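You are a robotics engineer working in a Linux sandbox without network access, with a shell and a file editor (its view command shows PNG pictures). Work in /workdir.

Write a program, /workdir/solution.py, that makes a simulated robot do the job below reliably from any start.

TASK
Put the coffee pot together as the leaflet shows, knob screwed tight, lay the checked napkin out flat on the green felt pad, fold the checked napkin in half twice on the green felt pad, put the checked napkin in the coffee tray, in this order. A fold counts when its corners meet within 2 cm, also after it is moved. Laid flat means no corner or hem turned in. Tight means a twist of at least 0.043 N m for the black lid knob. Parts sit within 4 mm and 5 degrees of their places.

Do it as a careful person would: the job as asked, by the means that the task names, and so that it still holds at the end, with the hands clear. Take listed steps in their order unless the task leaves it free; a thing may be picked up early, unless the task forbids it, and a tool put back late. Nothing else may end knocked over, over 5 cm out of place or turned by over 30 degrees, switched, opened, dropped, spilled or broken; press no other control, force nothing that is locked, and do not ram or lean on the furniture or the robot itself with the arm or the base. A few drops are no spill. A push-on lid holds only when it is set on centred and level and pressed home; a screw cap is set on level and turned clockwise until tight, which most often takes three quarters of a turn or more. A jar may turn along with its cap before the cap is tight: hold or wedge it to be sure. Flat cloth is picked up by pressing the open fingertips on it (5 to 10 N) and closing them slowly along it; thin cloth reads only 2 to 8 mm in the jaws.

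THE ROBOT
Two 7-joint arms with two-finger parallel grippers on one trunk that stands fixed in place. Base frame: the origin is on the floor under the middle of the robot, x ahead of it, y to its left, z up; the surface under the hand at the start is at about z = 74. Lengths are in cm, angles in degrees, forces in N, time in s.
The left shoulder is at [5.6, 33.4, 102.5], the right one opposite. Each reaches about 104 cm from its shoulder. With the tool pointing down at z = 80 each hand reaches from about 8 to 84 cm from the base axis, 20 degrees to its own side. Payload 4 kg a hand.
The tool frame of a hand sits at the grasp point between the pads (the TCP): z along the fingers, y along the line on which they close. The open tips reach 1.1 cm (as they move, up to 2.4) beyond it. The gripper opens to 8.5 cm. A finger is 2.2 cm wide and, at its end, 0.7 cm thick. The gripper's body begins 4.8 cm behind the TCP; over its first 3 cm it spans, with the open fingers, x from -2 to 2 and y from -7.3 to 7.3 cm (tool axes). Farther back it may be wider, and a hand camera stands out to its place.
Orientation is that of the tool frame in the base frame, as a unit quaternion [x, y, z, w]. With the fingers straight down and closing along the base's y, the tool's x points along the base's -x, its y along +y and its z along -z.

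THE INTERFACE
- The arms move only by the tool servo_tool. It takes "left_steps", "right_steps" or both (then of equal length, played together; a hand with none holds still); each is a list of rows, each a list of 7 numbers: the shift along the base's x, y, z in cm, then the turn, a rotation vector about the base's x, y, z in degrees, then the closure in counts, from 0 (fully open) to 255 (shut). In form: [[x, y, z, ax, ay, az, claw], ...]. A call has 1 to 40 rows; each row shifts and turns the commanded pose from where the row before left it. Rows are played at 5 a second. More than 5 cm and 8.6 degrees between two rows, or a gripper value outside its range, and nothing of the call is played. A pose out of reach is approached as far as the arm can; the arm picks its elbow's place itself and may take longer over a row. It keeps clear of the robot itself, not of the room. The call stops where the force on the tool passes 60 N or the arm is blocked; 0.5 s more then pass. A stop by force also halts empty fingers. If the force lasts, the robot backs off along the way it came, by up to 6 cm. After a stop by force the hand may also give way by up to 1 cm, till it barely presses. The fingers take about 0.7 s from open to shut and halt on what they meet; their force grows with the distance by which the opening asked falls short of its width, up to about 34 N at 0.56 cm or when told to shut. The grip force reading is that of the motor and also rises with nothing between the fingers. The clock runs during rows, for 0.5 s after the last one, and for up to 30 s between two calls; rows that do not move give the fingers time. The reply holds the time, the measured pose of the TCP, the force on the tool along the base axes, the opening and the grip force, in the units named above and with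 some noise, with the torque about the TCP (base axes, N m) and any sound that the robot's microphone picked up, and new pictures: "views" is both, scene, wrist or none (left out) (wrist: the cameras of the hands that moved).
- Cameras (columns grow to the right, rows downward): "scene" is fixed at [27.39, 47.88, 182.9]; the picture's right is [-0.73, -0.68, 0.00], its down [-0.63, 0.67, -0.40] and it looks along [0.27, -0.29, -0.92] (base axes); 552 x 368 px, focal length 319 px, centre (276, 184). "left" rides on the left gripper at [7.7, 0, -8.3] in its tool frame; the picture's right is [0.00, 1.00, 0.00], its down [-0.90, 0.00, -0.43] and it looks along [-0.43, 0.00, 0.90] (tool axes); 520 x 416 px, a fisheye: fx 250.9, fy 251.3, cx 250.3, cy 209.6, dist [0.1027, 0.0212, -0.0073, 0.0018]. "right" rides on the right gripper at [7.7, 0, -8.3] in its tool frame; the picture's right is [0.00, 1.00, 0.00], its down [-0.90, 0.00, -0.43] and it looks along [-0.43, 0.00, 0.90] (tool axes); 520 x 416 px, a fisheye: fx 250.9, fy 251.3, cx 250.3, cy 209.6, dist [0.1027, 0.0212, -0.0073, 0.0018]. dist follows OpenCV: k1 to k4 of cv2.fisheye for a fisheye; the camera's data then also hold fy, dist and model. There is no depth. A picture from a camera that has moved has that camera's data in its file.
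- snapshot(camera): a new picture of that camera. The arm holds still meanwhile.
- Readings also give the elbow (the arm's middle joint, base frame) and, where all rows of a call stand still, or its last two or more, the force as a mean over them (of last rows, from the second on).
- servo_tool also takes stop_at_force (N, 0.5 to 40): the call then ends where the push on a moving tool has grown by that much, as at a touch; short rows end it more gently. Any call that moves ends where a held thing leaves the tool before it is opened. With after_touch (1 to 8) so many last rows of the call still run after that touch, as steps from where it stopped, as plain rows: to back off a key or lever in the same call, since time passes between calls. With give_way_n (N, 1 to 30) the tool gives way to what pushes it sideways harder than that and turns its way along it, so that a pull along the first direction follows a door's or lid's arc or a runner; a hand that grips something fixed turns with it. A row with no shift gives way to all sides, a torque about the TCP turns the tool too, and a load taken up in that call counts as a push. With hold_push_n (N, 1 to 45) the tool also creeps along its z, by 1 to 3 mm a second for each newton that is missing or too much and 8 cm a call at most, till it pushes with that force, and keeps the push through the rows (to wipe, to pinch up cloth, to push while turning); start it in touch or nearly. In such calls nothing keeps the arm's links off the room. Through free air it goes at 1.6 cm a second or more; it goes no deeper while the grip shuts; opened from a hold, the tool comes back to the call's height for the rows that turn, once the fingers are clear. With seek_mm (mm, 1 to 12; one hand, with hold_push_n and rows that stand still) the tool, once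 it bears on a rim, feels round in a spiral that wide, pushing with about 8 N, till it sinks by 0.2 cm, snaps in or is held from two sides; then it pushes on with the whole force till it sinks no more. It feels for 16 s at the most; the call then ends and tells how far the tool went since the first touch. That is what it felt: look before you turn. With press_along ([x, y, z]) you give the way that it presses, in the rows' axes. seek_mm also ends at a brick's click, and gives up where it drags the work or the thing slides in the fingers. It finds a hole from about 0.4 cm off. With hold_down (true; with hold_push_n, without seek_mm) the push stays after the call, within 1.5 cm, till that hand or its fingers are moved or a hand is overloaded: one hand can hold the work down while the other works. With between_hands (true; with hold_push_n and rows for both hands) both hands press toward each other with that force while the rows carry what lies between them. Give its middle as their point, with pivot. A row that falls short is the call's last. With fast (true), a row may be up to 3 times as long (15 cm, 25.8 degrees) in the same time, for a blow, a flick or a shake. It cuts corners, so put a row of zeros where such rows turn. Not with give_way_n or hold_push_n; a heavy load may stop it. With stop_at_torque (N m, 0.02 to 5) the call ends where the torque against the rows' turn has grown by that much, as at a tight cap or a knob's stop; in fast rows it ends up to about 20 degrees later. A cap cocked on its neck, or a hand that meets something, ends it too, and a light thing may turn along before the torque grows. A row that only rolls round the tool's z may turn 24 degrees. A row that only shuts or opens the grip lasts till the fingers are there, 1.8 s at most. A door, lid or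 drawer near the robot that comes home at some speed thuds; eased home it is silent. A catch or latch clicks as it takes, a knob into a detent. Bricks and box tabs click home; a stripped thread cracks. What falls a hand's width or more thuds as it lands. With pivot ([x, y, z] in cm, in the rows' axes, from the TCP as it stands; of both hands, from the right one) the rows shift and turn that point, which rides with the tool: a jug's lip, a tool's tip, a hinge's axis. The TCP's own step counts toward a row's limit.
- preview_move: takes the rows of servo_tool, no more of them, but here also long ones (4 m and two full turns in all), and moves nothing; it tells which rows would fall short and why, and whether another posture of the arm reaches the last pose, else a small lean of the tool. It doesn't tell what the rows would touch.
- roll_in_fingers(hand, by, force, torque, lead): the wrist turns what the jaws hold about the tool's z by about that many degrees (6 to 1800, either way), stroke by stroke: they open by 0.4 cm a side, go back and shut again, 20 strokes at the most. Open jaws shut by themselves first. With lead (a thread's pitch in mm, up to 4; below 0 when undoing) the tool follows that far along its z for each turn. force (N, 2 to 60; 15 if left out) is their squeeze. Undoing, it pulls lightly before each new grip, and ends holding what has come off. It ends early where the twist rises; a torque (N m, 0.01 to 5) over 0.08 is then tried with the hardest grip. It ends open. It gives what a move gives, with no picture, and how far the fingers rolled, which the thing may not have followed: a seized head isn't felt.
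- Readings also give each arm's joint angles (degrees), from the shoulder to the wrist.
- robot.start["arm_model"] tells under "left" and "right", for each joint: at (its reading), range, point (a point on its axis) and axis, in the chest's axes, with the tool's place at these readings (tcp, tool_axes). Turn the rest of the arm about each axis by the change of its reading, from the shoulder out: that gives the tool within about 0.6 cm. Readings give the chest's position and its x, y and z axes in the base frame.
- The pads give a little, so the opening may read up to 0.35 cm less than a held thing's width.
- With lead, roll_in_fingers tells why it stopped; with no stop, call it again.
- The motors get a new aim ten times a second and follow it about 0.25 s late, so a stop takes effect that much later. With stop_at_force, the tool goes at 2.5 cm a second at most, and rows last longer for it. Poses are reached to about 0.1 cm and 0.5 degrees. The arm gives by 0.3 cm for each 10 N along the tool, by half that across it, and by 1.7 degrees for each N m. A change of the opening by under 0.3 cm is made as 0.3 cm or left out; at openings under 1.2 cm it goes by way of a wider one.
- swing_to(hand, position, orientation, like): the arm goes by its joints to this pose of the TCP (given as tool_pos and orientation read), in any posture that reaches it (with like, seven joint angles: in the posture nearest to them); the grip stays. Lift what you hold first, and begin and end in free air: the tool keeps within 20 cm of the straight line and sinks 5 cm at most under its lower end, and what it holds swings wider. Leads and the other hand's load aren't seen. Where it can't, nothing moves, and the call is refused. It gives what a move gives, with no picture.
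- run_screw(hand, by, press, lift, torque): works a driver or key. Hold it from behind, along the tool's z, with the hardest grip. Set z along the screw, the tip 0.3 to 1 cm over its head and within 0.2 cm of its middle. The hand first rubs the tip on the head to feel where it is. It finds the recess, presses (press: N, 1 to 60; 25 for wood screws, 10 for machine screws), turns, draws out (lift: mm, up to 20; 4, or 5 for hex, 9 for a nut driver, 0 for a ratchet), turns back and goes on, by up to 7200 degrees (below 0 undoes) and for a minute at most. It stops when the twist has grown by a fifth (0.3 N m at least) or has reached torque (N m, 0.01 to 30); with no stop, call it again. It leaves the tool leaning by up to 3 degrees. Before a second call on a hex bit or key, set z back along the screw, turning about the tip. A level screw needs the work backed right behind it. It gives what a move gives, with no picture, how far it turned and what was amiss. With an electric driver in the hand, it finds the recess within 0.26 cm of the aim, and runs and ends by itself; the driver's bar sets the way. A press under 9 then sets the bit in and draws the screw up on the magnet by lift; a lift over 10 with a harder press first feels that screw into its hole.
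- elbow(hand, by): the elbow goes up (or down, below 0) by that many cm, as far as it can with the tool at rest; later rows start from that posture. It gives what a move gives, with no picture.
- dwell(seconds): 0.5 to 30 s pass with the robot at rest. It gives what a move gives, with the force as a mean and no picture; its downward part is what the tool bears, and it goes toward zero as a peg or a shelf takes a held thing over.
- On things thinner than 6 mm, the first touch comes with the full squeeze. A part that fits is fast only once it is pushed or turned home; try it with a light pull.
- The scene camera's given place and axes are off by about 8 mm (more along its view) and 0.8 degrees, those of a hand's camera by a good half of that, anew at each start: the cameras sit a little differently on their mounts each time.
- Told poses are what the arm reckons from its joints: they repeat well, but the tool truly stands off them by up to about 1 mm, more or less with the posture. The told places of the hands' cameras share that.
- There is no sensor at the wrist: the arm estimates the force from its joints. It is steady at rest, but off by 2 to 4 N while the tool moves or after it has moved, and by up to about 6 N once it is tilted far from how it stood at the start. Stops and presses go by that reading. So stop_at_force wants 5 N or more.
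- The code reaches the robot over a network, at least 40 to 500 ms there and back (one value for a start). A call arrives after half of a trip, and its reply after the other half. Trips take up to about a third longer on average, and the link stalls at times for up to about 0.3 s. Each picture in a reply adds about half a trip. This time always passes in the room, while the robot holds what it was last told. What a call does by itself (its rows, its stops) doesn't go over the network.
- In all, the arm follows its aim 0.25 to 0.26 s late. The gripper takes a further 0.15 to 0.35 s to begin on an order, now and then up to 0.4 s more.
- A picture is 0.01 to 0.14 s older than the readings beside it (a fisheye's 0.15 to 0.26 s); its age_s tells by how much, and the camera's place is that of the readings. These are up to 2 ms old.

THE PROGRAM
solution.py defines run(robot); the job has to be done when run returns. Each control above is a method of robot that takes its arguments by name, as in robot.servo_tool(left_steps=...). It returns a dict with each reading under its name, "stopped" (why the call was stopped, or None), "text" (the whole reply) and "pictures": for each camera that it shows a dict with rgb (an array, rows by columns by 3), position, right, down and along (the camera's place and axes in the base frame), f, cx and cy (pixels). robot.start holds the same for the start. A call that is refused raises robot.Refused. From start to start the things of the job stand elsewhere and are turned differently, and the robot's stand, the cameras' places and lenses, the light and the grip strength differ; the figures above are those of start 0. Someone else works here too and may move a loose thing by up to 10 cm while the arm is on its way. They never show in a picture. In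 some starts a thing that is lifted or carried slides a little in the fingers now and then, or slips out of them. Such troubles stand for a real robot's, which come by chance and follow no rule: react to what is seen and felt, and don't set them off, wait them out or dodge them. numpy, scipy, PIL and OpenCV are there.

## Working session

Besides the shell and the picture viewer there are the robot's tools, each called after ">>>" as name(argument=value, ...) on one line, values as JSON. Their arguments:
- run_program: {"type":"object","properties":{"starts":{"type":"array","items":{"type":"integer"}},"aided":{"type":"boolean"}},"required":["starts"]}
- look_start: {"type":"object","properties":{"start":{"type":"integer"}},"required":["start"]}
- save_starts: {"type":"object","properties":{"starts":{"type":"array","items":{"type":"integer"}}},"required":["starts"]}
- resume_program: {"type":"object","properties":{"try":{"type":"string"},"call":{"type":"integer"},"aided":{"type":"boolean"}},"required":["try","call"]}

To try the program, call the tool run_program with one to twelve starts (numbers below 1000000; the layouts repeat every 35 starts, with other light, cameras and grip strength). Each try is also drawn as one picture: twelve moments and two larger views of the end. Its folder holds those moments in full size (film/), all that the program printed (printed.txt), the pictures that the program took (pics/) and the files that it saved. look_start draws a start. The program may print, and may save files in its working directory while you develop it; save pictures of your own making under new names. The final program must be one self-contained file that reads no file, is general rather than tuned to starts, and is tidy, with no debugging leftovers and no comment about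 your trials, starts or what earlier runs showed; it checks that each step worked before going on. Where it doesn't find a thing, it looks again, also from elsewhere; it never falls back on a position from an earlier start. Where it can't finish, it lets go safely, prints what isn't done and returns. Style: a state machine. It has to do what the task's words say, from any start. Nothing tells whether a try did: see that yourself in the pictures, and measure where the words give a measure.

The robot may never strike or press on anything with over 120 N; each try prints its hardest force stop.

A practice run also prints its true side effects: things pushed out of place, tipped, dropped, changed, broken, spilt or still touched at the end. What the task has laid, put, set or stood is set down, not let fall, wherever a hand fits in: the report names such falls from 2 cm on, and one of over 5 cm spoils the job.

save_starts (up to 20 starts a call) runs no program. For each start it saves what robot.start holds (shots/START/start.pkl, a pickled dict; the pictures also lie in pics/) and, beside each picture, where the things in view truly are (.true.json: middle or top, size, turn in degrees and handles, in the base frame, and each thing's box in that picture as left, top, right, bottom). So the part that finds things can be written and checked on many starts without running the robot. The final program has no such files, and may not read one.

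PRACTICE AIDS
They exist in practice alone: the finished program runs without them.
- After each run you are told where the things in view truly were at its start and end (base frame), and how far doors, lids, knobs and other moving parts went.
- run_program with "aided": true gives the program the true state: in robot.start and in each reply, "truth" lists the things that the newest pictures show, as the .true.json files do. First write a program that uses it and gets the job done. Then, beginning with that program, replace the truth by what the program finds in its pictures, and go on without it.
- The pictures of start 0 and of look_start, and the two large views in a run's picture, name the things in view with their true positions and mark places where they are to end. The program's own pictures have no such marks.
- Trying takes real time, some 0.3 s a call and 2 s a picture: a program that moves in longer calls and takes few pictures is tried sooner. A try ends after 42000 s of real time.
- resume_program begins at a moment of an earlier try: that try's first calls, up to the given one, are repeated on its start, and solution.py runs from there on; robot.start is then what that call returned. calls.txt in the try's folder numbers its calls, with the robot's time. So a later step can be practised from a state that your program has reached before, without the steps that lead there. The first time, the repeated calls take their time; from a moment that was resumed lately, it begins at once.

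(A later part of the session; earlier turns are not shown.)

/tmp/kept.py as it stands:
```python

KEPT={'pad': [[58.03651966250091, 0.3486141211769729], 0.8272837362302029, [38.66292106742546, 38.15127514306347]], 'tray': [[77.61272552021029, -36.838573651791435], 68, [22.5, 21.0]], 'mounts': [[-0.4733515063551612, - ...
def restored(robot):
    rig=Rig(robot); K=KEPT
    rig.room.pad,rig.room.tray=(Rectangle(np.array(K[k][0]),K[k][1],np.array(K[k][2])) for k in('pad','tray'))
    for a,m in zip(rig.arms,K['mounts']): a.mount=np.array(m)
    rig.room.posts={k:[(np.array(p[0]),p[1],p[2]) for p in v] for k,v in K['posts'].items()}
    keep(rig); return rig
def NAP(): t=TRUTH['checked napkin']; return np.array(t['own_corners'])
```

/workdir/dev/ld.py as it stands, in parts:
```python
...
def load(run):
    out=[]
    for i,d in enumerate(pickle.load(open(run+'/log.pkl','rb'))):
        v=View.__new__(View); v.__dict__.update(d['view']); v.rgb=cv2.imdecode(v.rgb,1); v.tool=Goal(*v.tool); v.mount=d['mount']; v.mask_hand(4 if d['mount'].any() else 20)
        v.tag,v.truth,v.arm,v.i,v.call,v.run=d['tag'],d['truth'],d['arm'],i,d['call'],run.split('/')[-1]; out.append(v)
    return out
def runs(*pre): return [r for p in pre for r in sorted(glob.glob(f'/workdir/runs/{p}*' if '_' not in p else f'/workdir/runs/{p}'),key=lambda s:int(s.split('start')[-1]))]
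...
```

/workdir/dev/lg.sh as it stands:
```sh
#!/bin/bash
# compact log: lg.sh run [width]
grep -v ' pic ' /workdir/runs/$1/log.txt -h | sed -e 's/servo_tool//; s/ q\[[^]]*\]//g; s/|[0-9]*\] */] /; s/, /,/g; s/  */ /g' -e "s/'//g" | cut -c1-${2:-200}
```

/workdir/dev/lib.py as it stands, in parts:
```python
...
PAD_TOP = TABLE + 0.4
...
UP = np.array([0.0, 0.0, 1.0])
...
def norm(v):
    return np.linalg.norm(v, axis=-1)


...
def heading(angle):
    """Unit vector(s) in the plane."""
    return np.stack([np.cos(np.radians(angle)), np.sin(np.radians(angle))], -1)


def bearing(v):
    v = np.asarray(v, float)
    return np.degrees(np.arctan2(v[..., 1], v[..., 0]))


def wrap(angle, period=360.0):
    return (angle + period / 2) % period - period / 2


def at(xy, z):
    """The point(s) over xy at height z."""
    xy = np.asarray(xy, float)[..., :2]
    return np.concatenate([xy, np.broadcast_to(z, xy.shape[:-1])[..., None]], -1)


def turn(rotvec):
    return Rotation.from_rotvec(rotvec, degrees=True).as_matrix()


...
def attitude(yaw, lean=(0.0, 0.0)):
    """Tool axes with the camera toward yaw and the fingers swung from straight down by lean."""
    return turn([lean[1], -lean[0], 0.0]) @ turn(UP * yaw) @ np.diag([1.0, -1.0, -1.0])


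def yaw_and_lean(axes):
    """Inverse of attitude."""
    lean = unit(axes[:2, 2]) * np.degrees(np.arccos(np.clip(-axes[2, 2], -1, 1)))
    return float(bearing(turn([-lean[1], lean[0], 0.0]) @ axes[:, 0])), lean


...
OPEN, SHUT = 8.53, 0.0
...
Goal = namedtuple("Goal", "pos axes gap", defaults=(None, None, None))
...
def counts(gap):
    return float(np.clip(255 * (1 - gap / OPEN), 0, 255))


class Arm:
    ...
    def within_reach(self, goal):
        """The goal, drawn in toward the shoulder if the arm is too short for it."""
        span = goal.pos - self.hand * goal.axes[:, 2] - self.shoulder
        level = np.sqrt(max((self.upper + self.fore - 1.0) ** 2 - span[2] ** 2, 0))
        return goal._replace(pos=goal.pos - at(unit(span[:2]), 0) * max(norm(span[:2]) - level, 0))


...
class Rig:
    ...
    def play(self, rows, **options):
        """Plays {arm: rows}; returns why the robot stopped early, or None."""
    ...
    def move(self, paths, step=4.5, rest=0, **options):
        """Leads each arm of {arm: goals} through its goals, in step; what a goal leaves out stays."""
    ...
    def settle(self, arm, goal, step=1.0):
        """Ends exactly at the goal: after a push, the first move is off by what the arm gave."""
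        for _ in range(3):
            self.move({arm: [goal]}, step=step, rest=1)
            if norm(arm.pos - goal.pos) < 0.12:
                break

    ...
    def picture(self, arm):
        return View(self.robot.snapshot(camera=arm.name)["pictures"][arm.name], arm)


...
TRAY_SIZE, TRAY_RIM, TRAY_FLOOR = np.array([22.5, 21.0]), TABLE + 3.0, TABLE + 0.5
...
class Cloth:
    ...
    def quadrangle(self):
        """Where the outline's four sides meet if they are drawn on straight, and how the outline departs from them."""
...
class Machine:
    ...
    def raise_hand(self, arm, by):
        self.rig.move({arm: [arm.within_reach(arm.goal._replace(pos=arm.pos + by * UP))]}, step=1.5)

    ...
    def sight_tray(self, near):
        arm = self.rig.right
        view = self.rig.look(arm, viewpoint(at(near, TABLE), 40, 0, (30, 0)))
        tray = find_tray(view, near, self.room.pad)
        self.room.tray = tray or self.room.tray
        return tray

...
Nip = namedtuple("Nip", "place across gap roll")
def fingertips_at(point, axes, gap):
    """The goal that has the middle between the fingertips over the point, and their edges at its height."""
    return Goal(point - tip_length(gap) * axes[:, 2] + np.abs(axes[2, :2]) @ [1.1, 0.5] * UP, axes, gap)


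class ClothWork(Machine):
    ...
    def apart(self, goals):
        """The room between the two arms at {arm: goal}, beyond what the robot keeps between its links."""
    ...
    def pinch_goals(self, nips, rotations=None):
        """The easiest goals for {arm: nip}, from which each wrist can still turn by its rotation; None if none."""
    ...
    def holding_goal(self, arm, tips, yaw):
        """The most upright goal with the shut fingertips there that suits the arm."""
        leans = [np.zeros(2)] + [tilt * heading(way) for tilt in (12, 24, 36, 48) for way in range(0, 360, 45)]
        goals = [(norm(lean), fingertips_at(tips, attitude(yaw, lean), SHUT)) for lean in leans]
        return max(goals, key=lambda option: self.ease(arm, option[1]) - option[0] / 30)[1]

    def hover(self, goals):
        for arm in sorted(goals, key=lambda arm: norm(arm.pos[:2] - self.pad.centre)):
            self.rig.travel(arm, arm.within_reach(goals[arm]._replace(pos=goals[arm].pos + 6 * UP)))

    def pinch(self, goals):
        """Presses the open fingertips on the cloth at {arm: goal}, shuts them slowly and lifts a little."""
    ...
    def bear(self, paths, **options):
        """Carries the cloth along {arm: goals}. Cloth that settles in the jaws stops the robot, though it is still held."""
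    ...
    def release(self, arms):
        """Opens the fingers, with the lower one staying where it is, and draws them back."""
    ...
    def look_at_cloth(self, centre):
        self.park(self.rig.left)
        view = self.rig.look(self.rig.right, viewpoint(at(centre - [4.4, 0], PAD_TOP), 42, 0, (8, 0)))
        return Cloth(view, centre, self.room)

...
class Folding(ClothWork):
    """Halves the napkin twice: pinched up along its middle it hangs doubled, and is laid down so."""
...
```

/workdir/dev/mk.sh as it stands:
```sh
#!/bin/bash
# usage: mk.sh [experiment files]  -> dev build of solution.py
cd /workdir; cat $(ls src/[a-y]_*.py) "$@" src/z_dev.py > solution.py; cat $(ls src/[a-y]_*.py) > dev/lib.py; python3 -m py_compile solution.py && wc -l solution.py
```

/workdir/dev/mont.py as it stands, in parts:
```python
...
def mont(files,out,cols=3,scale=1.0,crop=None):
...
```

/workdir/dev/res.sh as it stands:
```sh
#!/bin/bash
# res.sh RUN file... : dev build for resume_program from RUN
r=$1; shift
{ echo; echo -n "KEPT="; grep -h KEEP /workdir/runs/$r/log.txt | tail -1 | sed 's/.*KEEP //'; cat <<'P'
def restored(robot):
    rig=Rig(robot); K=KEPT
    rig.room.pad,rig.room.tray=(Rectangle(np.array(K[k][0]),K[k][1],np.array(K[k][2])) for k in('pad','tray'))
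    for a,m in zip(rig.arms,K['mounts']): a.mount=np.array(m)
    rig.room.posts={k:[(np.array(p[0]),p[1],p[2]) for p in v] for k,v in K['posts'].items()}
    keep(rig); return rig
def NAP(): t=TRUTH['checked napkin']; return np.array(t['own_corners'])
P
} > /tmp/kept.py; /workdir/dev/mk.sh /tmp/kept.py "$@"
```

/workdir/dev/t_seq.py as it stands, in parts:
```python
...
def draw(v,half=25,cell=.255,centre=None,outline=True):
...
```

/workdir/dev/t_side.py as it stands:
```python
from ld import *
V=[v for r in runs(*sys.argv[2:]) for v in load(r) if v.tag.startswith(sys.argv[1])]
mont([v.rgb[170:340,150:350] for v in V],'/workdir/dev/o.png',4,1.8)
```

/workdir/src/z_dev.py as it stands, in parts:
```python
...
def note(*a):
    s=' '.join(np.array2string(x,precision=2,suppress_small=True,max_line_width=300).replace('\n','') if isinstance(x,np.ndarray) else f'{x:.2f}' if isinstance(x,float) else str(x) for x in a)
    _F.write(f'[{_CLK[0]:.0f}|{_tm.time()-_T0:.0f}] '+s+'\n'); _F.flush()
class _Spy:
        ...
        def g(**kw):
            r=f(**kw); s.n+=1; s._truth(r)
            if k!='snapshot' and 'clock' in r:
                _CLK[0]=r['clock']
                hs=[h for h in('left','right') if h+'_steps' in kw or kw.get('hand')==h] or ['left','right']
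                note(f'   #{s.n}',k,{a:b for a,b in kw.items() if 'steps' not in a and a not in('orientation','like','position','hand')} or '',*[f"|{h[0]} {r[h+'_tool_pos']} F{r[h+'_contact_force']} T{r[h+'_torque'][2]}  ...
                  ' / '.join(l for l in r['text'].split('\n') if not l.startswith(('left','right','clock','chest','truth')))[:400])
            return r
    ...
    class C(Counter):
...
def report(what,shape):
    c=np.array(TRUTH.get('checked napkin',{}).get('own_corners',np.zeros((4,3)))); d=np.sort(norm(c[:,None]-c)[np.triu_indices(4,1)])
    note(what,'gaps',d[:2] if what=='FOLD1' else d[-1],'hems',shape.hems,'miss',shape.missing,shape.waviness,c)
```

>>> resume_program(try="027_start3", call=133, aided=true)

```text
start 3: the program ran to its end; ended at 482 s after 49 calls; force stops 0; side effects: none; picture: runs/032_start3/film.png
truly, at the start (base frame, cm): blue enamel pot middle [65.5, 25.6, 80.0], turned 5.0 degrees; filter chamber middle [74.2, 49.6, 78.0], turned -169.0 degrees; coffee tamper middle [51.0, 38.2, 76.7], turned -113.0 degrees; water sieve middle [55.7, 50.9, 74.9], turned -74.0 degrees; enamel lid middle [47.4, 23.9, 75.5], turned 102.0 degrees; black lid knob middle [43.2, 39.4, 75.1], turned 148.0 degrees; checked napkin middle [47.8, -29.4, 75.9], its own corners [[45.2, -19.9, 74.1], [38.5, -26.3, 74.2], [52.6, -30.5, 77.5], [50.9, -24.6, 74.7]], 19% lying open; green felt pad top [58.0, 0.3, 74.4], turned -90.0 degrees; coffee tray top [77.7, -37.0, 74.5], turned -113.0 degrees; coffee tray middle [77.7, -37.0, 75.5], turned -113.0 degrees
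truly, at the end (base frame, cm): blue enamel pot middle [65.5, 25.6, 80.0], turned 5.0 degrees; filter chamber middle [74.2, 49.6, 78.0], turned -169.0 degrees; coffee tamper middle [51.0, 38.2, 76.7], turned -113.0 degrees; water sieve middle [55.7, 50.9, 74.9], turned -74.0 degrees; enamel lid middle [47.4, 23.9, 75.5], turned 102.0 degrees; black lid knob middle [43.2, 39.4, 75.1], turned 148.0 degrees; checked napkin middle [56.7, -0.3, 74.9], its own corners [[63.9, -13.7, 75.4], [66.1, -10.5, 74.5], [66.8, 6.1, 74.5], [65.0, 9.8, 75.3]], 45% lying open; green felt pad top [58.0, 0.3, 74.4], turned -90.0 degrees; coffee tray top [77.7, -37.0, 74.5], turned -113.0 degrees
```

```bash
cd /workdir && dev/lg.sh 032_start3 250 | grep 'TRIAL\|Error\|Trou'; cd dev; python3 t_side.py trial 032
```

```text
[419] TRIAL 90 2.80 5.60 0 0 -> 77.04 1.21 1.21 [[ 64. -13.3 75.4] [ 65.5 -10.6 74.5] [ 65.4 11.3 74.5] [ 64. 13.2 75.4]]
[444] TRIAL 90 4.10 8.20 0 0 -> 76.99 0.15 0.15 [[ 64. -13.3 75.4] [ 65.5 -10.7 74.5] [ 66.4 6.4 78.4] [ 65. 9.6 75.3]]
[473] TRIAL 90 1.50 3.00 0 0 -> 76.97 0.32 0.00 [[ 63.9 -13.7 75.4] [ 66.1 -10.5 74.5] [ 66.8 6.1 74.5] [ 65. 9.8 75.3]]
[482] TRIAL [[ 63.9 -13.7 75.4] [ 66.1 -10.5 74.5] [ 66.8 6.1 74.5] [ 65. 9.8 75.3]]
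```

View /workdir/dev/o.png

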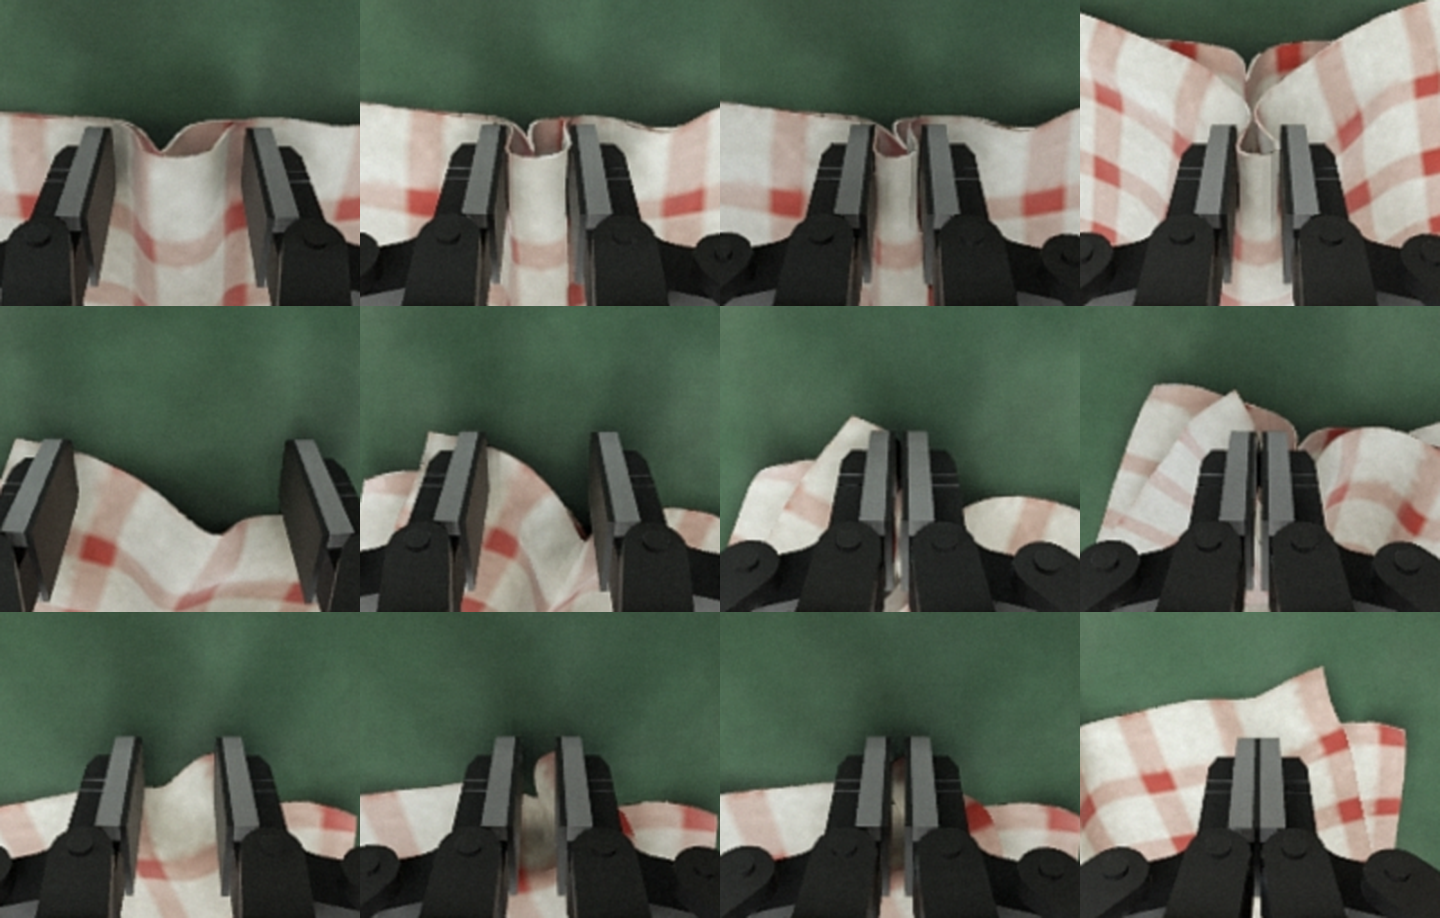

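```bash
cd /workdir && cat > dev/x5.py <<'P'
def trial(M,arm,place,across,gaps,push=7,lift=8):
    rig=M.rig
    for j,gap in enumerate(gaps):
        G=M.pinch_goals({arm:Nip(place,across,gap,0)}); g=G[arm]
        if j==0: M.hover(G)
        else: rig.move({arm:[Goal(g.pos+.7*UP,None,1.5)]})
        rig.settle(arm,g._replace(pos=g.pos+UP)); rig.move({arm:[g._replace(pos=g.pos+.1*UP)]},step=.5); rig.picture(arm)
        n=8
        rows=[[0,0,-.001*bool(k),0.,0.,0.,counts(g.gap*(1-k/n))] for k in range(n+1)]+[[0,0,-.001,0,0,0,255]]*3
        for part in (rows[:5],rows[5:]): rig.play({arm:part},hold_push_n=push); rig.picture(arm)
        note('TRIAL',gap,arm.gap)
    for up in(4,6):
        rig.settle(arm,Goal(arm.pos+up*UP)); rig.picture(arm); note('TRIAL',arm.gap,NAP())
def run(robot):
    rig=restored(robot); M=Folding(rig); L,R=rig.arms
    q=M.look_at_cloth(rig.room.pad.centre).quadrangle(); C=q.corners
    trial(M,R,C[1:3].mean(0)+[-1.4,0],90,(3.0,5.6))
P
dev/res.sh 027_start3 dev/x5.py
```

```text
1658 solution.py
```

>>> resume_program(try="027_start3", call=133, aided=true)

```text
start 3: the program ran to its end; ended at 442 s after 24 calls; force stops 0; side effects: checked napkin is still touched; picture: runs/033_start3/film.png
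truly, at the start (base frame, cm): blue enamel pot middle [65.5, 25.6, 80.0], turned 5.0 degrees; filter chamber middle [74.2, 49.6, 78.0], turned -169.0 degrees; coffee tamper middle [51.0, 38.2, 76.7], turned -113.0 degrees; water sieve middle [55.7, 50.9, 74.9], turned -74.0 degrees; enamel lid middle [47.4, 23.9, 75.5], turned 102.0 degrees; black lid knob middle [43.2, 39.4, 75.1], turned 148.0 degrees; checked napkin middle [47.8, -29.4, 75.9], its own corners [[45.2, -19.9, 74.1], [38.5, -26.3, 74.2], [52.6, -30.5, 77.5], [50.9, -24.6, 74.7]], 19% lying open; green felt pad top [58.0, 0.3, 74.4], turned -90.0 degrees; coffee tray top [77.7, -37.0, 74.5], turned -113.0 degrees; coffee tray middle [77.7, -37.0, 75.5], turned -113.0 degrees
truly, at the end (base frame, cm): blue enamel pot middle [65.5, 25.6, 80.0], turned 5.0 degrees; filter chamber middle [74.2, 49.6, 78.0], turned -169.0 degrees; coffee tamper middle [51.0, 38.2, 76.7], turned -113.0 degrees; water sieve middle [55.7, 50.9, 74.9], turned -74.0 degrees; enamel lid middle [47.4, 23.9, 75.5], turned 102.0 degrees; black lid knob middle [43.2, 39.4, 75.1], turned 148.0 degrees; checked napkin middle [57.1, -0.1, 78.8], its own corners [[65.7, -7.1, 75.2], [66.1, -4.8, 74.9], [66.3, 2.8, 74.5], [65.7, 5.6, 75.3]], 30% lying open; green felt pad top [58.0, 0.3, 74.4], turned -90.0 degrees; coffee tray top [77.7, -37.0, 74.5], turned -113.0 degrees; leaflet middle [90.1, 15.5, 87.3], turned -85.0 degrees; coffee tray middle [77.7, -37.0, 75.5], turned -113.0 degrees
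```

```bash
cd /workdir && dev/lg.sh 033_start3 250 | grep 'TRIAL\|Error\|Trou'; cd dev; python3 t_side.py trial 033
```

```text
[418] TRIAL 3.00 0.20
[435] TRIAL 5.60 0.48
[439] TRIAL 0.27 [[ 64.7 -12.3 75.4] [ 65.8 -10.3 74.5] [ 66.1 9.5 74.5] [ 64.6 11.7 75.4]]
[441] TRIAL 0.27 [[65.7 -7.1 75.2] [66.1 -4.8 74.9] [66.3 2.8 74.5] [65.7 5.6 75.3]]
```

View /workdir/dev/o.png

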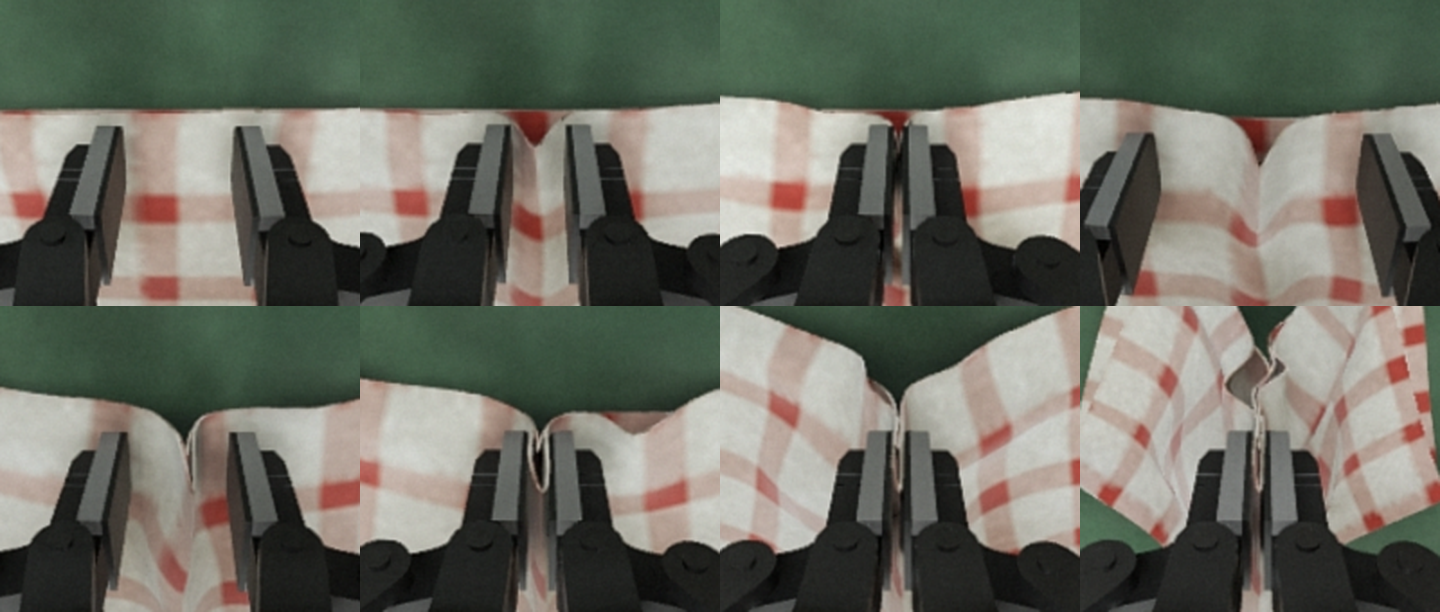

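```bash
cd /workdir && cat > dev/x6.py <<'P'
def slide(rig,arms,g0,g1,push=7,n=8):
    rows=[[0,0,-.001*bool(k),0.,0.,0.,counts(g0+(g1-g0)*k/n)] for k in range(n+1)]+[[0,0,-.001,0,0,0,counts(g1)]]*3
    s=rig.play({a:rows for a in arms},hold_push_n=push)
    if s: rig.play({a:rows[-4:] for a in arms},hold_push_n=push)
    note('TRIAL slide',g0,g1,[a.gap for a in arms])
def shot(rig,arm,what):
    rig.tag='trial'; rig.picture(arm); rig.tag=None; c=NAP(); note('TRIAL',what,[a.gap for a in rig.arms],norm(c[:,None]-c).max(),c)
def fold2(rig,M,first=3.0,second=5.6,push=7,lean=15):
    L,R=rig.arms; pad=rig.room.pad
    C=M.look_at_cloth(pad.centre).quadrangle().corners
    P={L:C[[0,3]].mean(0)+[1.2,0],R:C[1:3].mean(0)-[1.4,0]}
    if first:
        G=M.pinch_goals({a:Nip(p,90,first,0) for a,p in P.items()}); M.hover(G)
        rig.move({a:[g._replace(pos=g.pos+UP),g._replace(pos=g.pos+.1*UP)] for a,g in G.items()})
        slide(rig,G,first,0); slide(rig,G,0,first+.3)
        rig.move({a:[Goal(g.pos+1.5*UP)] for a,g in G.items()})
    G=M.pinch_goals({a:Nip(p,90,second,0) for a,p in P.items()})
    if not first: M.hover(G)
    rig.move({a:[g._replace(pos=g.pos+1.5*UP)]*6+[g._replace(pos=g.pos+.1*UP)] for a,g in G.items()}); shot(rig,R,'set')
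    slide(rig,G,second,second/2,push,4); shot(rig,R,'half'); slide(rig,G,second/2,0,push,4)
    for _ in range(2): rig.move({a:[Goal(g.pos+4*UP)] for a,g in G.items()},step=1)
    shot(rig,R,'lifted')
    mid=(P[L]+P[R])/2; end=pad.centre+[-5,-5]
    def st(back,h,t): return {a:fingertips_at(at(end+[0,back]+P[a]-mid,PAD_TOP+h),turn([t,0,0])@g.axes,SHUT) for a,g in G.items()}
    M.bear({a:[Goal(g.pos+14*UP),st(14,16,0)[a]] for a,g in G.items()},step=2,rest=4); shot(rig,R,'hang')
    S=[st(14,13.5,0),st(7,7.5,lean/2),st(0,.8,lean)]
    M.bear({a:[s[a] for s in S] for a in G},step=1.5); M.release(G)
    report('FOLD2',M.look_at_cloth(pad.centre).quadrangle())
    return end
def stow(rig,M,end,lean=15,toward=1.):
    L,R=rig.arms; tray=rig.room.tray
    g=fingertips_at(at(end+[toward,-.3],PAD_TOP+.5),attitude(0,(0,lean)),5.)
    g=g._replace(pos=g.pos+.3*UP)
    M.hover({R:g}); shot(rig,R,'over'); rig.move({R:[g]},step=1); shot(rig,R,'down'); rig.move({R:[g._replace(gap=x) for x in np.linspace(5,0,8)]},rest=3)
    rig.move({R:[Goal(g.pos+[0,7,10]),Goal(g.pos+[0,12,19])]},step=1.5,rest=4); shot(rig,R,'hang')
    outward=bearing(R.outward(tray.centre)); outward+=wrap(tray.yaw-outward,90)
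    def st(out,h,t=40): return fingertips_at(at(tray.centre+out*heading(outward),TRAY_FLOOR+h),attitude(outward-90,t*heading(outward)),SHUT)
    M.bear({R:[st(6,21),st(6,15)]},step=2,rest=4); shot(rig,R,'hang')
    M.bear({R:[st(6,13.5),st(0,7.5),st(-6,1.2)]},step=1.5); M.release([R]); M.sight_tray(tray.centre); c=NAP(); note('TRIAL tray',norm(c[:,None]-c).max(),c)
def run(robot):
    rig=restored(robot); M=Folding(rig)
    stow(rig,M,fold2(rig,M))
P
cat > dev/t_side.py <<'P'
from t_seq import *
V=[v for r in runs(*sys.argv[1:]) for v in load(r)[1:]]
mont([v.rgb[130:370,110:390] if v.tag=='trial' else draw(v,14,.1,outline=False)[0][20:260] for v in V],'/workdir/dev/o.png',5,1.1)
P
dev/res.sh 027_start3 dev/x6.py
```

```text
1683 solution.py
```

>>> resume_program(try="027_start3", call=133, aided=true)

```text
start 3: the program ran to its end; ended at 498 s after 35 calls; force stops 0; side effects: none; picture: runs/034_start3/film.png
truly, at the start (base frame, cm): blue enamel pot middle [65.5, 25.6, 80.0], turned 5.0 degrees; filter chamber middle [74.2, 49.6, 78.0], turned -169.0 degrees; coffee tamper middle [51.0, 38.2, 76.7], turned -113.0 degrees; water sieve middle [55.7, 50.9, 74.9], turned -74.0 degrees; enamel lid middle [47.4, 23.9, 75.5], turned 102.0 degrees; black lid knob middle [43.2, 39.4, 75.1], turned 148.0 degrees; checked napkin middle [47.8, -29.4, 75.9], its own corners [[45.2, -19.9, 74.1], [38.5, -26.3, 74.2], [52.6, -30.5, 77.5], [50.9, -24.6, 74.7]], 19% lying open; green felt pad top [58.0, 0.3, 74.4], turned -90.0 degrees; coffee tray top [77.7, -37.0, 74.5], turned -113.0 degrees; coffee tray middle [77.7, -37.0, 75.5], turned -113.0 degrees
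truly, at the end (base frame, cm): blue enamel pot middle [65.5, 25.6, 80.0], turned 5.0 degrees; filter chamber middle [74.2, 49.6, 78.0], turned -169.0 degrees; coffee tamper middle [51.0, 38.2, 76.7], turned -113.0 degrees; water sieve middle [55.7, 50.9, 74.9], turned -74.0 degrees; enamel lid middle [47.4, 23.9, 75.5], turned 102.0 degrees; black lid knob middle [43.2, 39.4, 75.1], turned 148.0 degrees; checked napkin middle [77.8, -37.3, 75.7], its own corners [[84.1, -42.5, 74.6], [79.7, -41.1, 74.6], [81.5, -47.1, 74.6], [83.4, -45.7, 74.8]], 24% lying open; green felt pad top [58.0, 0.3, 74.4], turned -90.0 degrees; coffee tray top [77.7, -37.0, 74.5], turned -113.0 degrees; coffee tray middle [77.7, -37.0, 75.5], turned -113.0 degrees
~~~~~~~~~~~^^^^^^^^^^^^^
  File "solution.py", line 834, in sight_tray
    view = self.rig.look(arm, viewpoint
```

```bash
cd /workdir && dev/lg.sh 034_start3 250 | grep 'TRIAL\|Error\|Trou\|FOLD'; cd dev; python3 t_side.py 034
```

```text
[419] TRIAL slide 3.00 0 [0.12,0.24]
[422] TRIAL slide 0 3.30 [3.49,3.43]
[425] TRIAL set [5.59,5.59] 31.11 [[ 62. -15.8 75.1] [ 62.3 -15.3 74.8] [ 63.5 14.5 74.5] [ 62.8 15.3 75.2]]
[430] TRIAL slide 5.60 2.80 [2.6,2.6]
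[430] TRIAL half [2.6,2.6] 27.91 [[ 63.3 -14. 75.1] [ 63.5 -13.4 74.8] [ 64.3 13.1 74.7] [ 63.9 13.9 75.1]]
[435] TRIAL slide 2.80 0 [0.2,0.27]
[437] TRIAL lifted [0.2,0.27] 24.90 [[ 63.1 -12.6 75.3] [ 63.5 -11.6 74.6] [ 63.8 10.8 74.5] [ 62.7 12.3 75.4]]
[441] TRIAL hang [0.2,0.27] 5.03 [[61.1 6.8 76.6] [62.3 7.2 78.1] [62.5 10.3 78.2] [60.4 11.5 76.3]]
[458] FOLD2 gaps 4.32 hems [16.08 18.44 16.19 16.48] miss [0.18 0.37 1.62 0.36] 0.34 [[61.4 9. 74.5] [62.6 5.5 74.5] [62.9 7.5 74.5] [61.3 9.5 75.5]]
[462] TRIAL over [8.52,4.96] 4.32 [[61.4 9. 74.5] [62.6 5.5 74.5] [62.9 7.5 74.5] [61.3 9.5 75.5]]
[464] TRIAL down [8.52,4.96] 4.32 [[61.4 9. 74.5] [62.6 5.5 74.5] [62.9 7.5 74.5] [61.3 9.5 75.5]]
[483] TRIAL hang [8.52,0.2] 6.44 [[57.7 5.6 77.7] [58.5 3. 79.6] [59.7 6.3 79.8] [59.8 9.1 78. ]]
[491] TRIAL hang [8.52,0.2] 5.16 [[ 83.3 -41.7 75.2] [ 80.8 -42. 75.1] [ 83.1 -46.4 76.5] [ 84.8 -44.5 75.7]]
 M.bear({R:[st(6,13.5),st(0,7.5),st(-6,1.2)]},step=1.5); M.release([R]); M.sight_tray(tray.centre); c=NAP(); note(TRIAL tray,norm(c[:,None]-c).max(),c)
 raise Trouble("no clear way for the %s hand" % arm.name)
<run_path>.Trouble: no clear way for the right hand
 raise Trouble("no clear way for the %s hand" % arm.name)
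<run_path>.Trouble: no clear way for the right hand
```

View /workdir/dev/o.png

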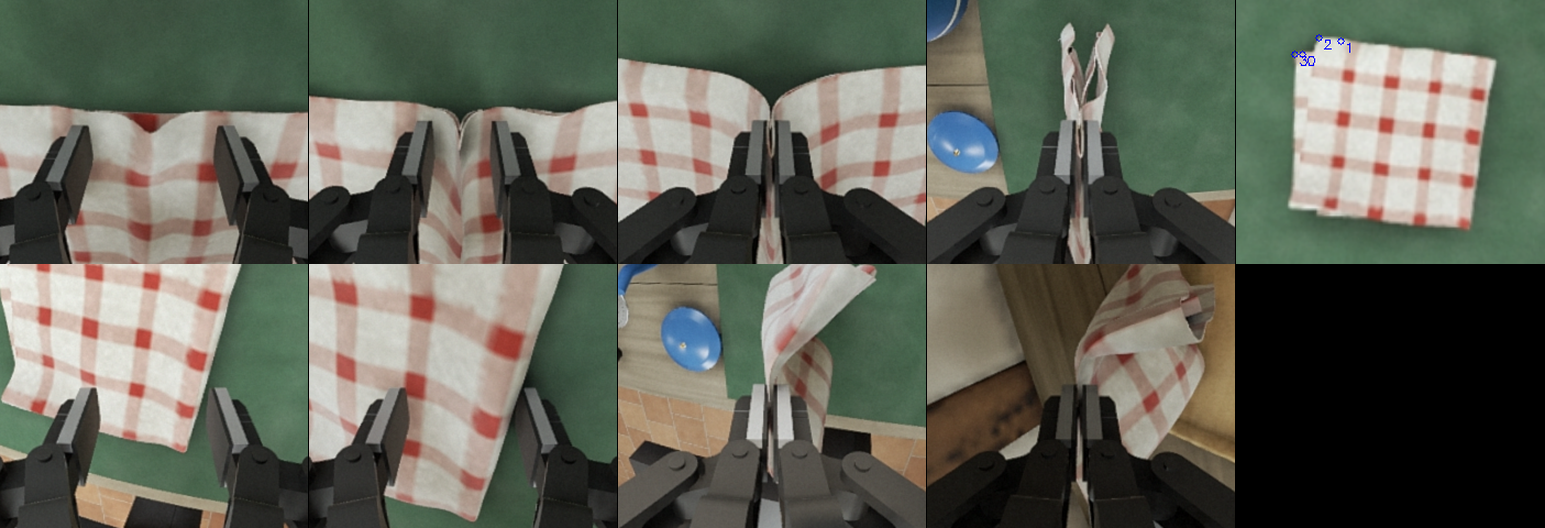

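```bash
cd /workdir && sed -n 1,7p dev/x6.py > dev/xb.py && cat > dev/x7.py <<'P'
def trial(M,arm,tip,inward,depth,push=7):
    rig=M.rig; gap=2*(depth+1.1)+1
    G=M.pinch_goals({arm:Nip(tip+depth*heading(inward),inward+90,gap,0)}); g=G[arm]; M.hover(G)
    rig.move({arm:[g._replace(pos=g.pos+UP),g._replace(pos=g.pos-.1*UP)]}); shot(rig,arm,'set')
    for a,b in((gap,3.5),(3.5,1.8),(1.8,0)): slide(rig,[arm],a,b,push,4); shot(rig,arm,'')
    rig.settle(arm,Goal(arm.pos+5*UP+at(2*heading(inward),0))); shot(rig,arm,'LIFTED')
    rig.move({arm:[Goal(g.pos+.6*UP)]},step=1); M.release([arm])
def run(robot):
    rig=restored(robot); M=Folding(rig); L,R=rig.arms
    for k,inward,depth in((1,135,1.3),(2,-135,2.3)):
        trial(M,R,M.look_at_cloth(rig.room.pad.centre).quadrangle().corners[k],inward,depth)
    M.look_at_cloth(rig.room.pad.centre); note('TRIAL END',NAP())
P
sed -i 's/for v in load(r)\[1:\]\]/for v in sorted(load(r)[1:],key=lambda v:v.tag!="trial")]/' dev/t_side.py
dev/res.sh 027_start3 dev/xb.py dev/x7.py
```

```text
1660 solution.py
```

>>> resume_program(try="027_start3", call=133, aided=true)

```text
start 3: the program ran to its end; ended at 431 s after 18 calls; force stops 0; side effects: none; picture: runs/035_start3/film.png
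truly, at the start (base frame, cm): blue enamel pot middle [65.5, 25.6, 80.0], turned 5.0 degrees; filter chamber middle [74.2, 49.6, 78.0], turned -169.0 degrees; coffee tamper middle [51.0, 38.2, 76.7], turned -113.0 degrees; water sieve middle [55.7, 50.9, 74.9], turned -74.0 degrees; enamel lid middle [47.4, 23.9, 75.5], turned 102.0 degrees; black lid knob middle [43.2, 39.4, 75.1], turned 148.0 degrees; checked napkin middle [47.8, -29.4, 75.9], its own corners [[45.2, -19.9, 74.1], [38.5, -26.3, 74.2], [52.6, -30.5, 77.5], [50.9, -24.6, 74.7]], 19% lying open; green felt pad top [58.0, 0.3, 74.4], turned -90.0 degrees; coffee tray top [77.7, -37.0, 74.5], turned -113.0 degrees; coffee tray middle [77.7, -37.0, 75.5], turned -113.0 degrees
truly, at the end (base frame, cm): blue enamel pot middle [65.5, 25.6, 80.0], turned 5.0 degrees; filter chamber middle [74.2, 49.6, 78.0], turned -169.0 degrees; coffee tamper middle [51.0, 38.2, 76.7], turned -113.0 degrees; water sieve middle [55.7, 50.9, 74.9], turned -74.0 degrees; enamel lid middle [47.4, 23.9, 75.5], turned 102.0 degrees; black lid knob middle [43.2, 39.4, 75.1], turned 148.0 degrees; checked napkin middle [54.8, -0.2, 74.6], its own corners [[62.0, -15.6, 75.5], [61.9, -15.9, 75.6], [62.4, 15.3, 75.1], [62.3, 15.4, 75.0]], 50% lying open; green felt pad top [58.0, 0.3, 74.4], turned -90.0 degrees; coffee tray top [77.7, -37.0, 74.5], turned -113.0 degrees
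ent call last):
  File "solution.py", line 1653, in run
    try: _run(_Spy(robot))
         ~~~~^^^^^^^^^^^^^
  File "solution.py", line 1598, in run
    trial(M,R,M.look_at_cloth(rig.room.pad.centre).quadrangle().corners[k],inward,depth)
    ~~~~~^^^^^^^^^^^^^^^^^^^^^^^^^^^^^^^^^^^^^^^^^^^^^^^^^^^^^^^^^^^^^^^^^^^^^^^^^^^^^^^
  File "solution.py", line 1590, in trial
    G=M.pinch_goals({arm:Nip(tip+depth*heading(inward),inward+90,gap,0)}); g=G[arm]; M.hover(G)
                                                                             ~^^^^^
TypeError: 'NoneType' object is not subscriptable
```

```bash
cd /workdir && dev/lg.sh 035_start3 250 | grep 'TRIAL [LE]\|Error\|Trou\|FOLD'; cd dev; python3 t_side.py 035
```

```text
[422] TRIAL LIFTED [8.52,0.15] 30.07 [[ 60.4 -14.1 80.5] [ 60.3 -14. 80.6] [ 62.3 15.3 75.1] [ 62.3 15.4 75. ]]
TypeError: NoneType object is not subscriptable
TypeError: NoneType object is not subscriptable
```

View /workdir/dev/o.png

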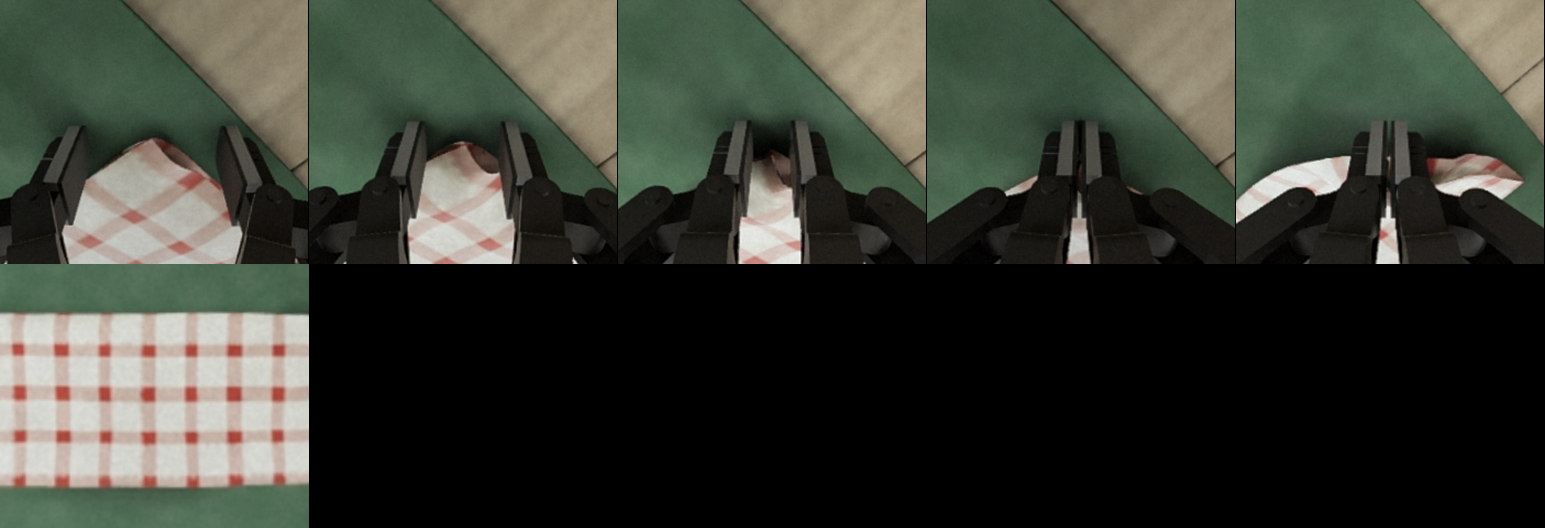

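```bash
cd /workdir && cat > dev/x8.py <<'P'
def wnip(tip,inward,depth): return Nip(tip+depth*heading(inward),inward+90,2*(depth+1.1)+1,0)
def fold2(rig,M):
    L,R=rig.arms; pad=rig.room.pad
    q=M.look_at_cloth(pad.centre).quadrangle(); C=q.corners
    N={L:wnip(C[0],45+q.yaw,1.3),R:wnip(C[1],135+q.yaw,1.3)}
    G=M.pinch_goals(N); note('TRIAL',[yaw_and_lean(g.axes) for g in G.values()],M.apart(G)); M.pinch(G); shot(rig,R,'lifted'); shot(rig,L,'')
    base=pad.centre+[-6,-8]-C[:2].mean(0)
    def go(*S,**k): M.bear({a:[a.within_reach(Goal(g.pos+at(base+[0,y],z),g.axes)) for y,z in S] for a,g in G.items()},**k)
    go((6,20),(0,33),step=2.5,rest=5); shot(rig,R,'hang')
    go((0,29),(16,15),step=1.5); go((6,7),step=1.5,rest=2); shot(rig,R,'near')
    c=NAP(); free=c[np.argsort(c[:,2])[:2]].mean(0)[:2]; note('TRIAL open loop error',free-(C[1]+base)); base=free-C[1]
    go((0,2),(0,.7),step=1); M.release(G)
    report('FOLD2',M.look_at_cloth(pad.centre).quadrangle())
def stow(rig,M,depth=1.8):
    L,R=rig.arms; tray=rig.room.tray
    q=M.look_at_cloth(rig.room.pad.centre).quadrangle(); along=135+q.yaw
    outward=bearing(R.outward(tray.centre)); outward+=wrap(tray.yaw+45-outward,90)
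    G=M.pinch_goals({R:wnip(q.corners[1],along,depth)},{R:outward-along}); M.pinch(G); g=G[R]; shot(rig,R,'lifted')
    M.bear({R:[Goal(R.pos+at(5*heading(along),10)),Goal(R.pos+at(10*heading(along),22))]},step=2,rest=3); shot(rig,R,'hang')
    yaw=yaw_and_lean(R.axes)[0]+outward-along
    def st(out,h): return M.holding_goal(R,at(tray.centre+out*heading(outward),TRAY_FLOOR+h),yaw)
    M.bear({R:[st(9,26),st(9,21)]},step=2.5,rest=4)
    M.bear({R:[st(9,19),st(0,11),st(-8.5,1.2)]},step=1.5); shot(rig,R,'laid'); M.release([R]); M.raise_hand(R,8); M.sight_tray(tray.centre); c=NAP(); note('TRIAL tray',norm(c[:,None]-c).max(),c)
def run(robot):
    rig=restored(robot); M=Folding(rig)
    fold2(rig,M); stow(rig,M)
P
dev/res.sh 027_start3 dev/xb.py dev/x8.py
```

```text
1674 solution.py
```

>>> resume_program(try="027_start3", call=133, aided=true)

```text
start 3: the program ran to its end; ended at 429 s after 7 calls; force stops 0; side effects: checked napkin is still touched; picture: runs/036_start3/film.png
truly, at the start (base frame, cm): blue enamel pot middle [65.5, 25.6, 80.0], turned 5.0 degrees; filter chamber middle [74.2, 49.6, 78.0], turned -169.0 degrees; coffee tamper middle [51.0, 38.2, 76.7], turned -113.0 degrees; water sieve middle [55.7, 50.9, 74.9], turned -74.0 degrees; enamel lid middle [47.4, 23.9, 75.5], turned 102.0 degrees; black lid knob middle [43.2, 39.4, 75.1], turned 148.0 degrees; checked napkin middle [47.8, -29.4, 75.9], its own corners [[45.2, -19.9, 74.1], [38.5, -26.3, 74.2], [52.6, -30.5, 77.5], [50.9, -24.6, 74.7]], 19% lying open; green felt pad top [58.0, 0.3, 74.4], turned -90.0 degrees; coffee tray top [77.7, -37.0, 74.5], turned -113.0 degrees; coffee tray middle [77.7, -37.0, 75.5], turned -113.0 degrees
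truly, at the end (base frame, cm): blue enamel pot middle [65.5, 25.6, 80.0], turned 5.0 degrees; filter chamber middle [74.2, 49.6, 78.0], turned -169.0 degrees; coffee tamper middle [51.0, 38.2, 76.7], turned -113.0 degrees; water sieve middle [55.7, 50.9, 74.9], turned -74.0 degrees; enamel lid middle [47.4, 23.9, 75.5], turned 102.0 degrees; black lid knob middle [43.2, 39.4, 75.1], turned 148.0 degrees; checked napkin middle [54.8, -0.2, 74.8], its own corners [[61.6, -16.4, 74.7], [61.9, -16.1, 74.7], [62.2, 15.2, 75.1], [62.1, 15.4, 75.1]], 50% lying open; green felt pad top [58.0, 0.3, 74.4], turned -90.0 degrees; coffee tray top [77.7, -37.0, 74.5], turned -113.0 degrees; coffee tray middle [77.7, -37.0, 75.5], turned -113.0 degrees; leaflet middle [90.1, 15.5, 87.3], turned -85.0 degrees
1613, in run
    fold2(rig,M); stow(rig,M)
    ~~~~~^^^^^^^
  File "solution.py", line 1593, in fold2
    G=M.
```

```bash
cd /workdir && dev/lg.sh 036_start3 250 | grep 'TRIAL\|Error\|Trou\|FOLD'; cd dev; python3 t_side.py 036
```

```text
[401] TRIAL [(45.12577643138712,array([-8.46663395,-8.50388791])),(-44.874223568612955,array([-17.00777583, 16.93326789]))] 1.62
 G=M.pinch_goals(N); note(TRIAL,[yaw_and_lean(g.axes) for g in G.values()],M.apart(G)); M.pinch(G); shot(rig,R,lifted); shot(rig,L,)
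 raise Trouble("the fingers do not hold the cloth")
<run_path>.Trouble: the fingers do not hold the cloth
 G=M.pinch_goals(N); note(TRIAL,[yaw_and_lean(g.axes) for g in G.values()],M.apart(G)); M.pinch(G); shot(rig,R,lifted); shot(rig,L,)
 raise Trouble("the fingers do not hold the cloth")
<run_path>.Trouble: the fingers do not hold the cloth
Traceback (most recent call last):
  File "/workdir/dev/t_side.py", line 3, in <module>
    mont([v.rgb[130:370,110:390] if v.tag=='trial' else draw(v,14,.1,outline=False)[0][20:260] for v in V],'/workdir/dev/o.png',5,1.1)
    ~~~~^^^^^^^^^^^^^^^^^^^^^^^^^^^^^^^^^^^^^^^^^^^^^^^^^^^^^^^^^^^^^^^^^^^^^^^^^^^^^^^^^^^^^^^^^^^^^^^^^^^^^^^^^^^^^^^^^^^^^^^^^^^^^^
  File "/workdir/dev/mont.py", line 7, in mont
    w=max(i.width for i in ims);h=max(i.height for i in ims)
ValueError: max() iterable argument is empty
```

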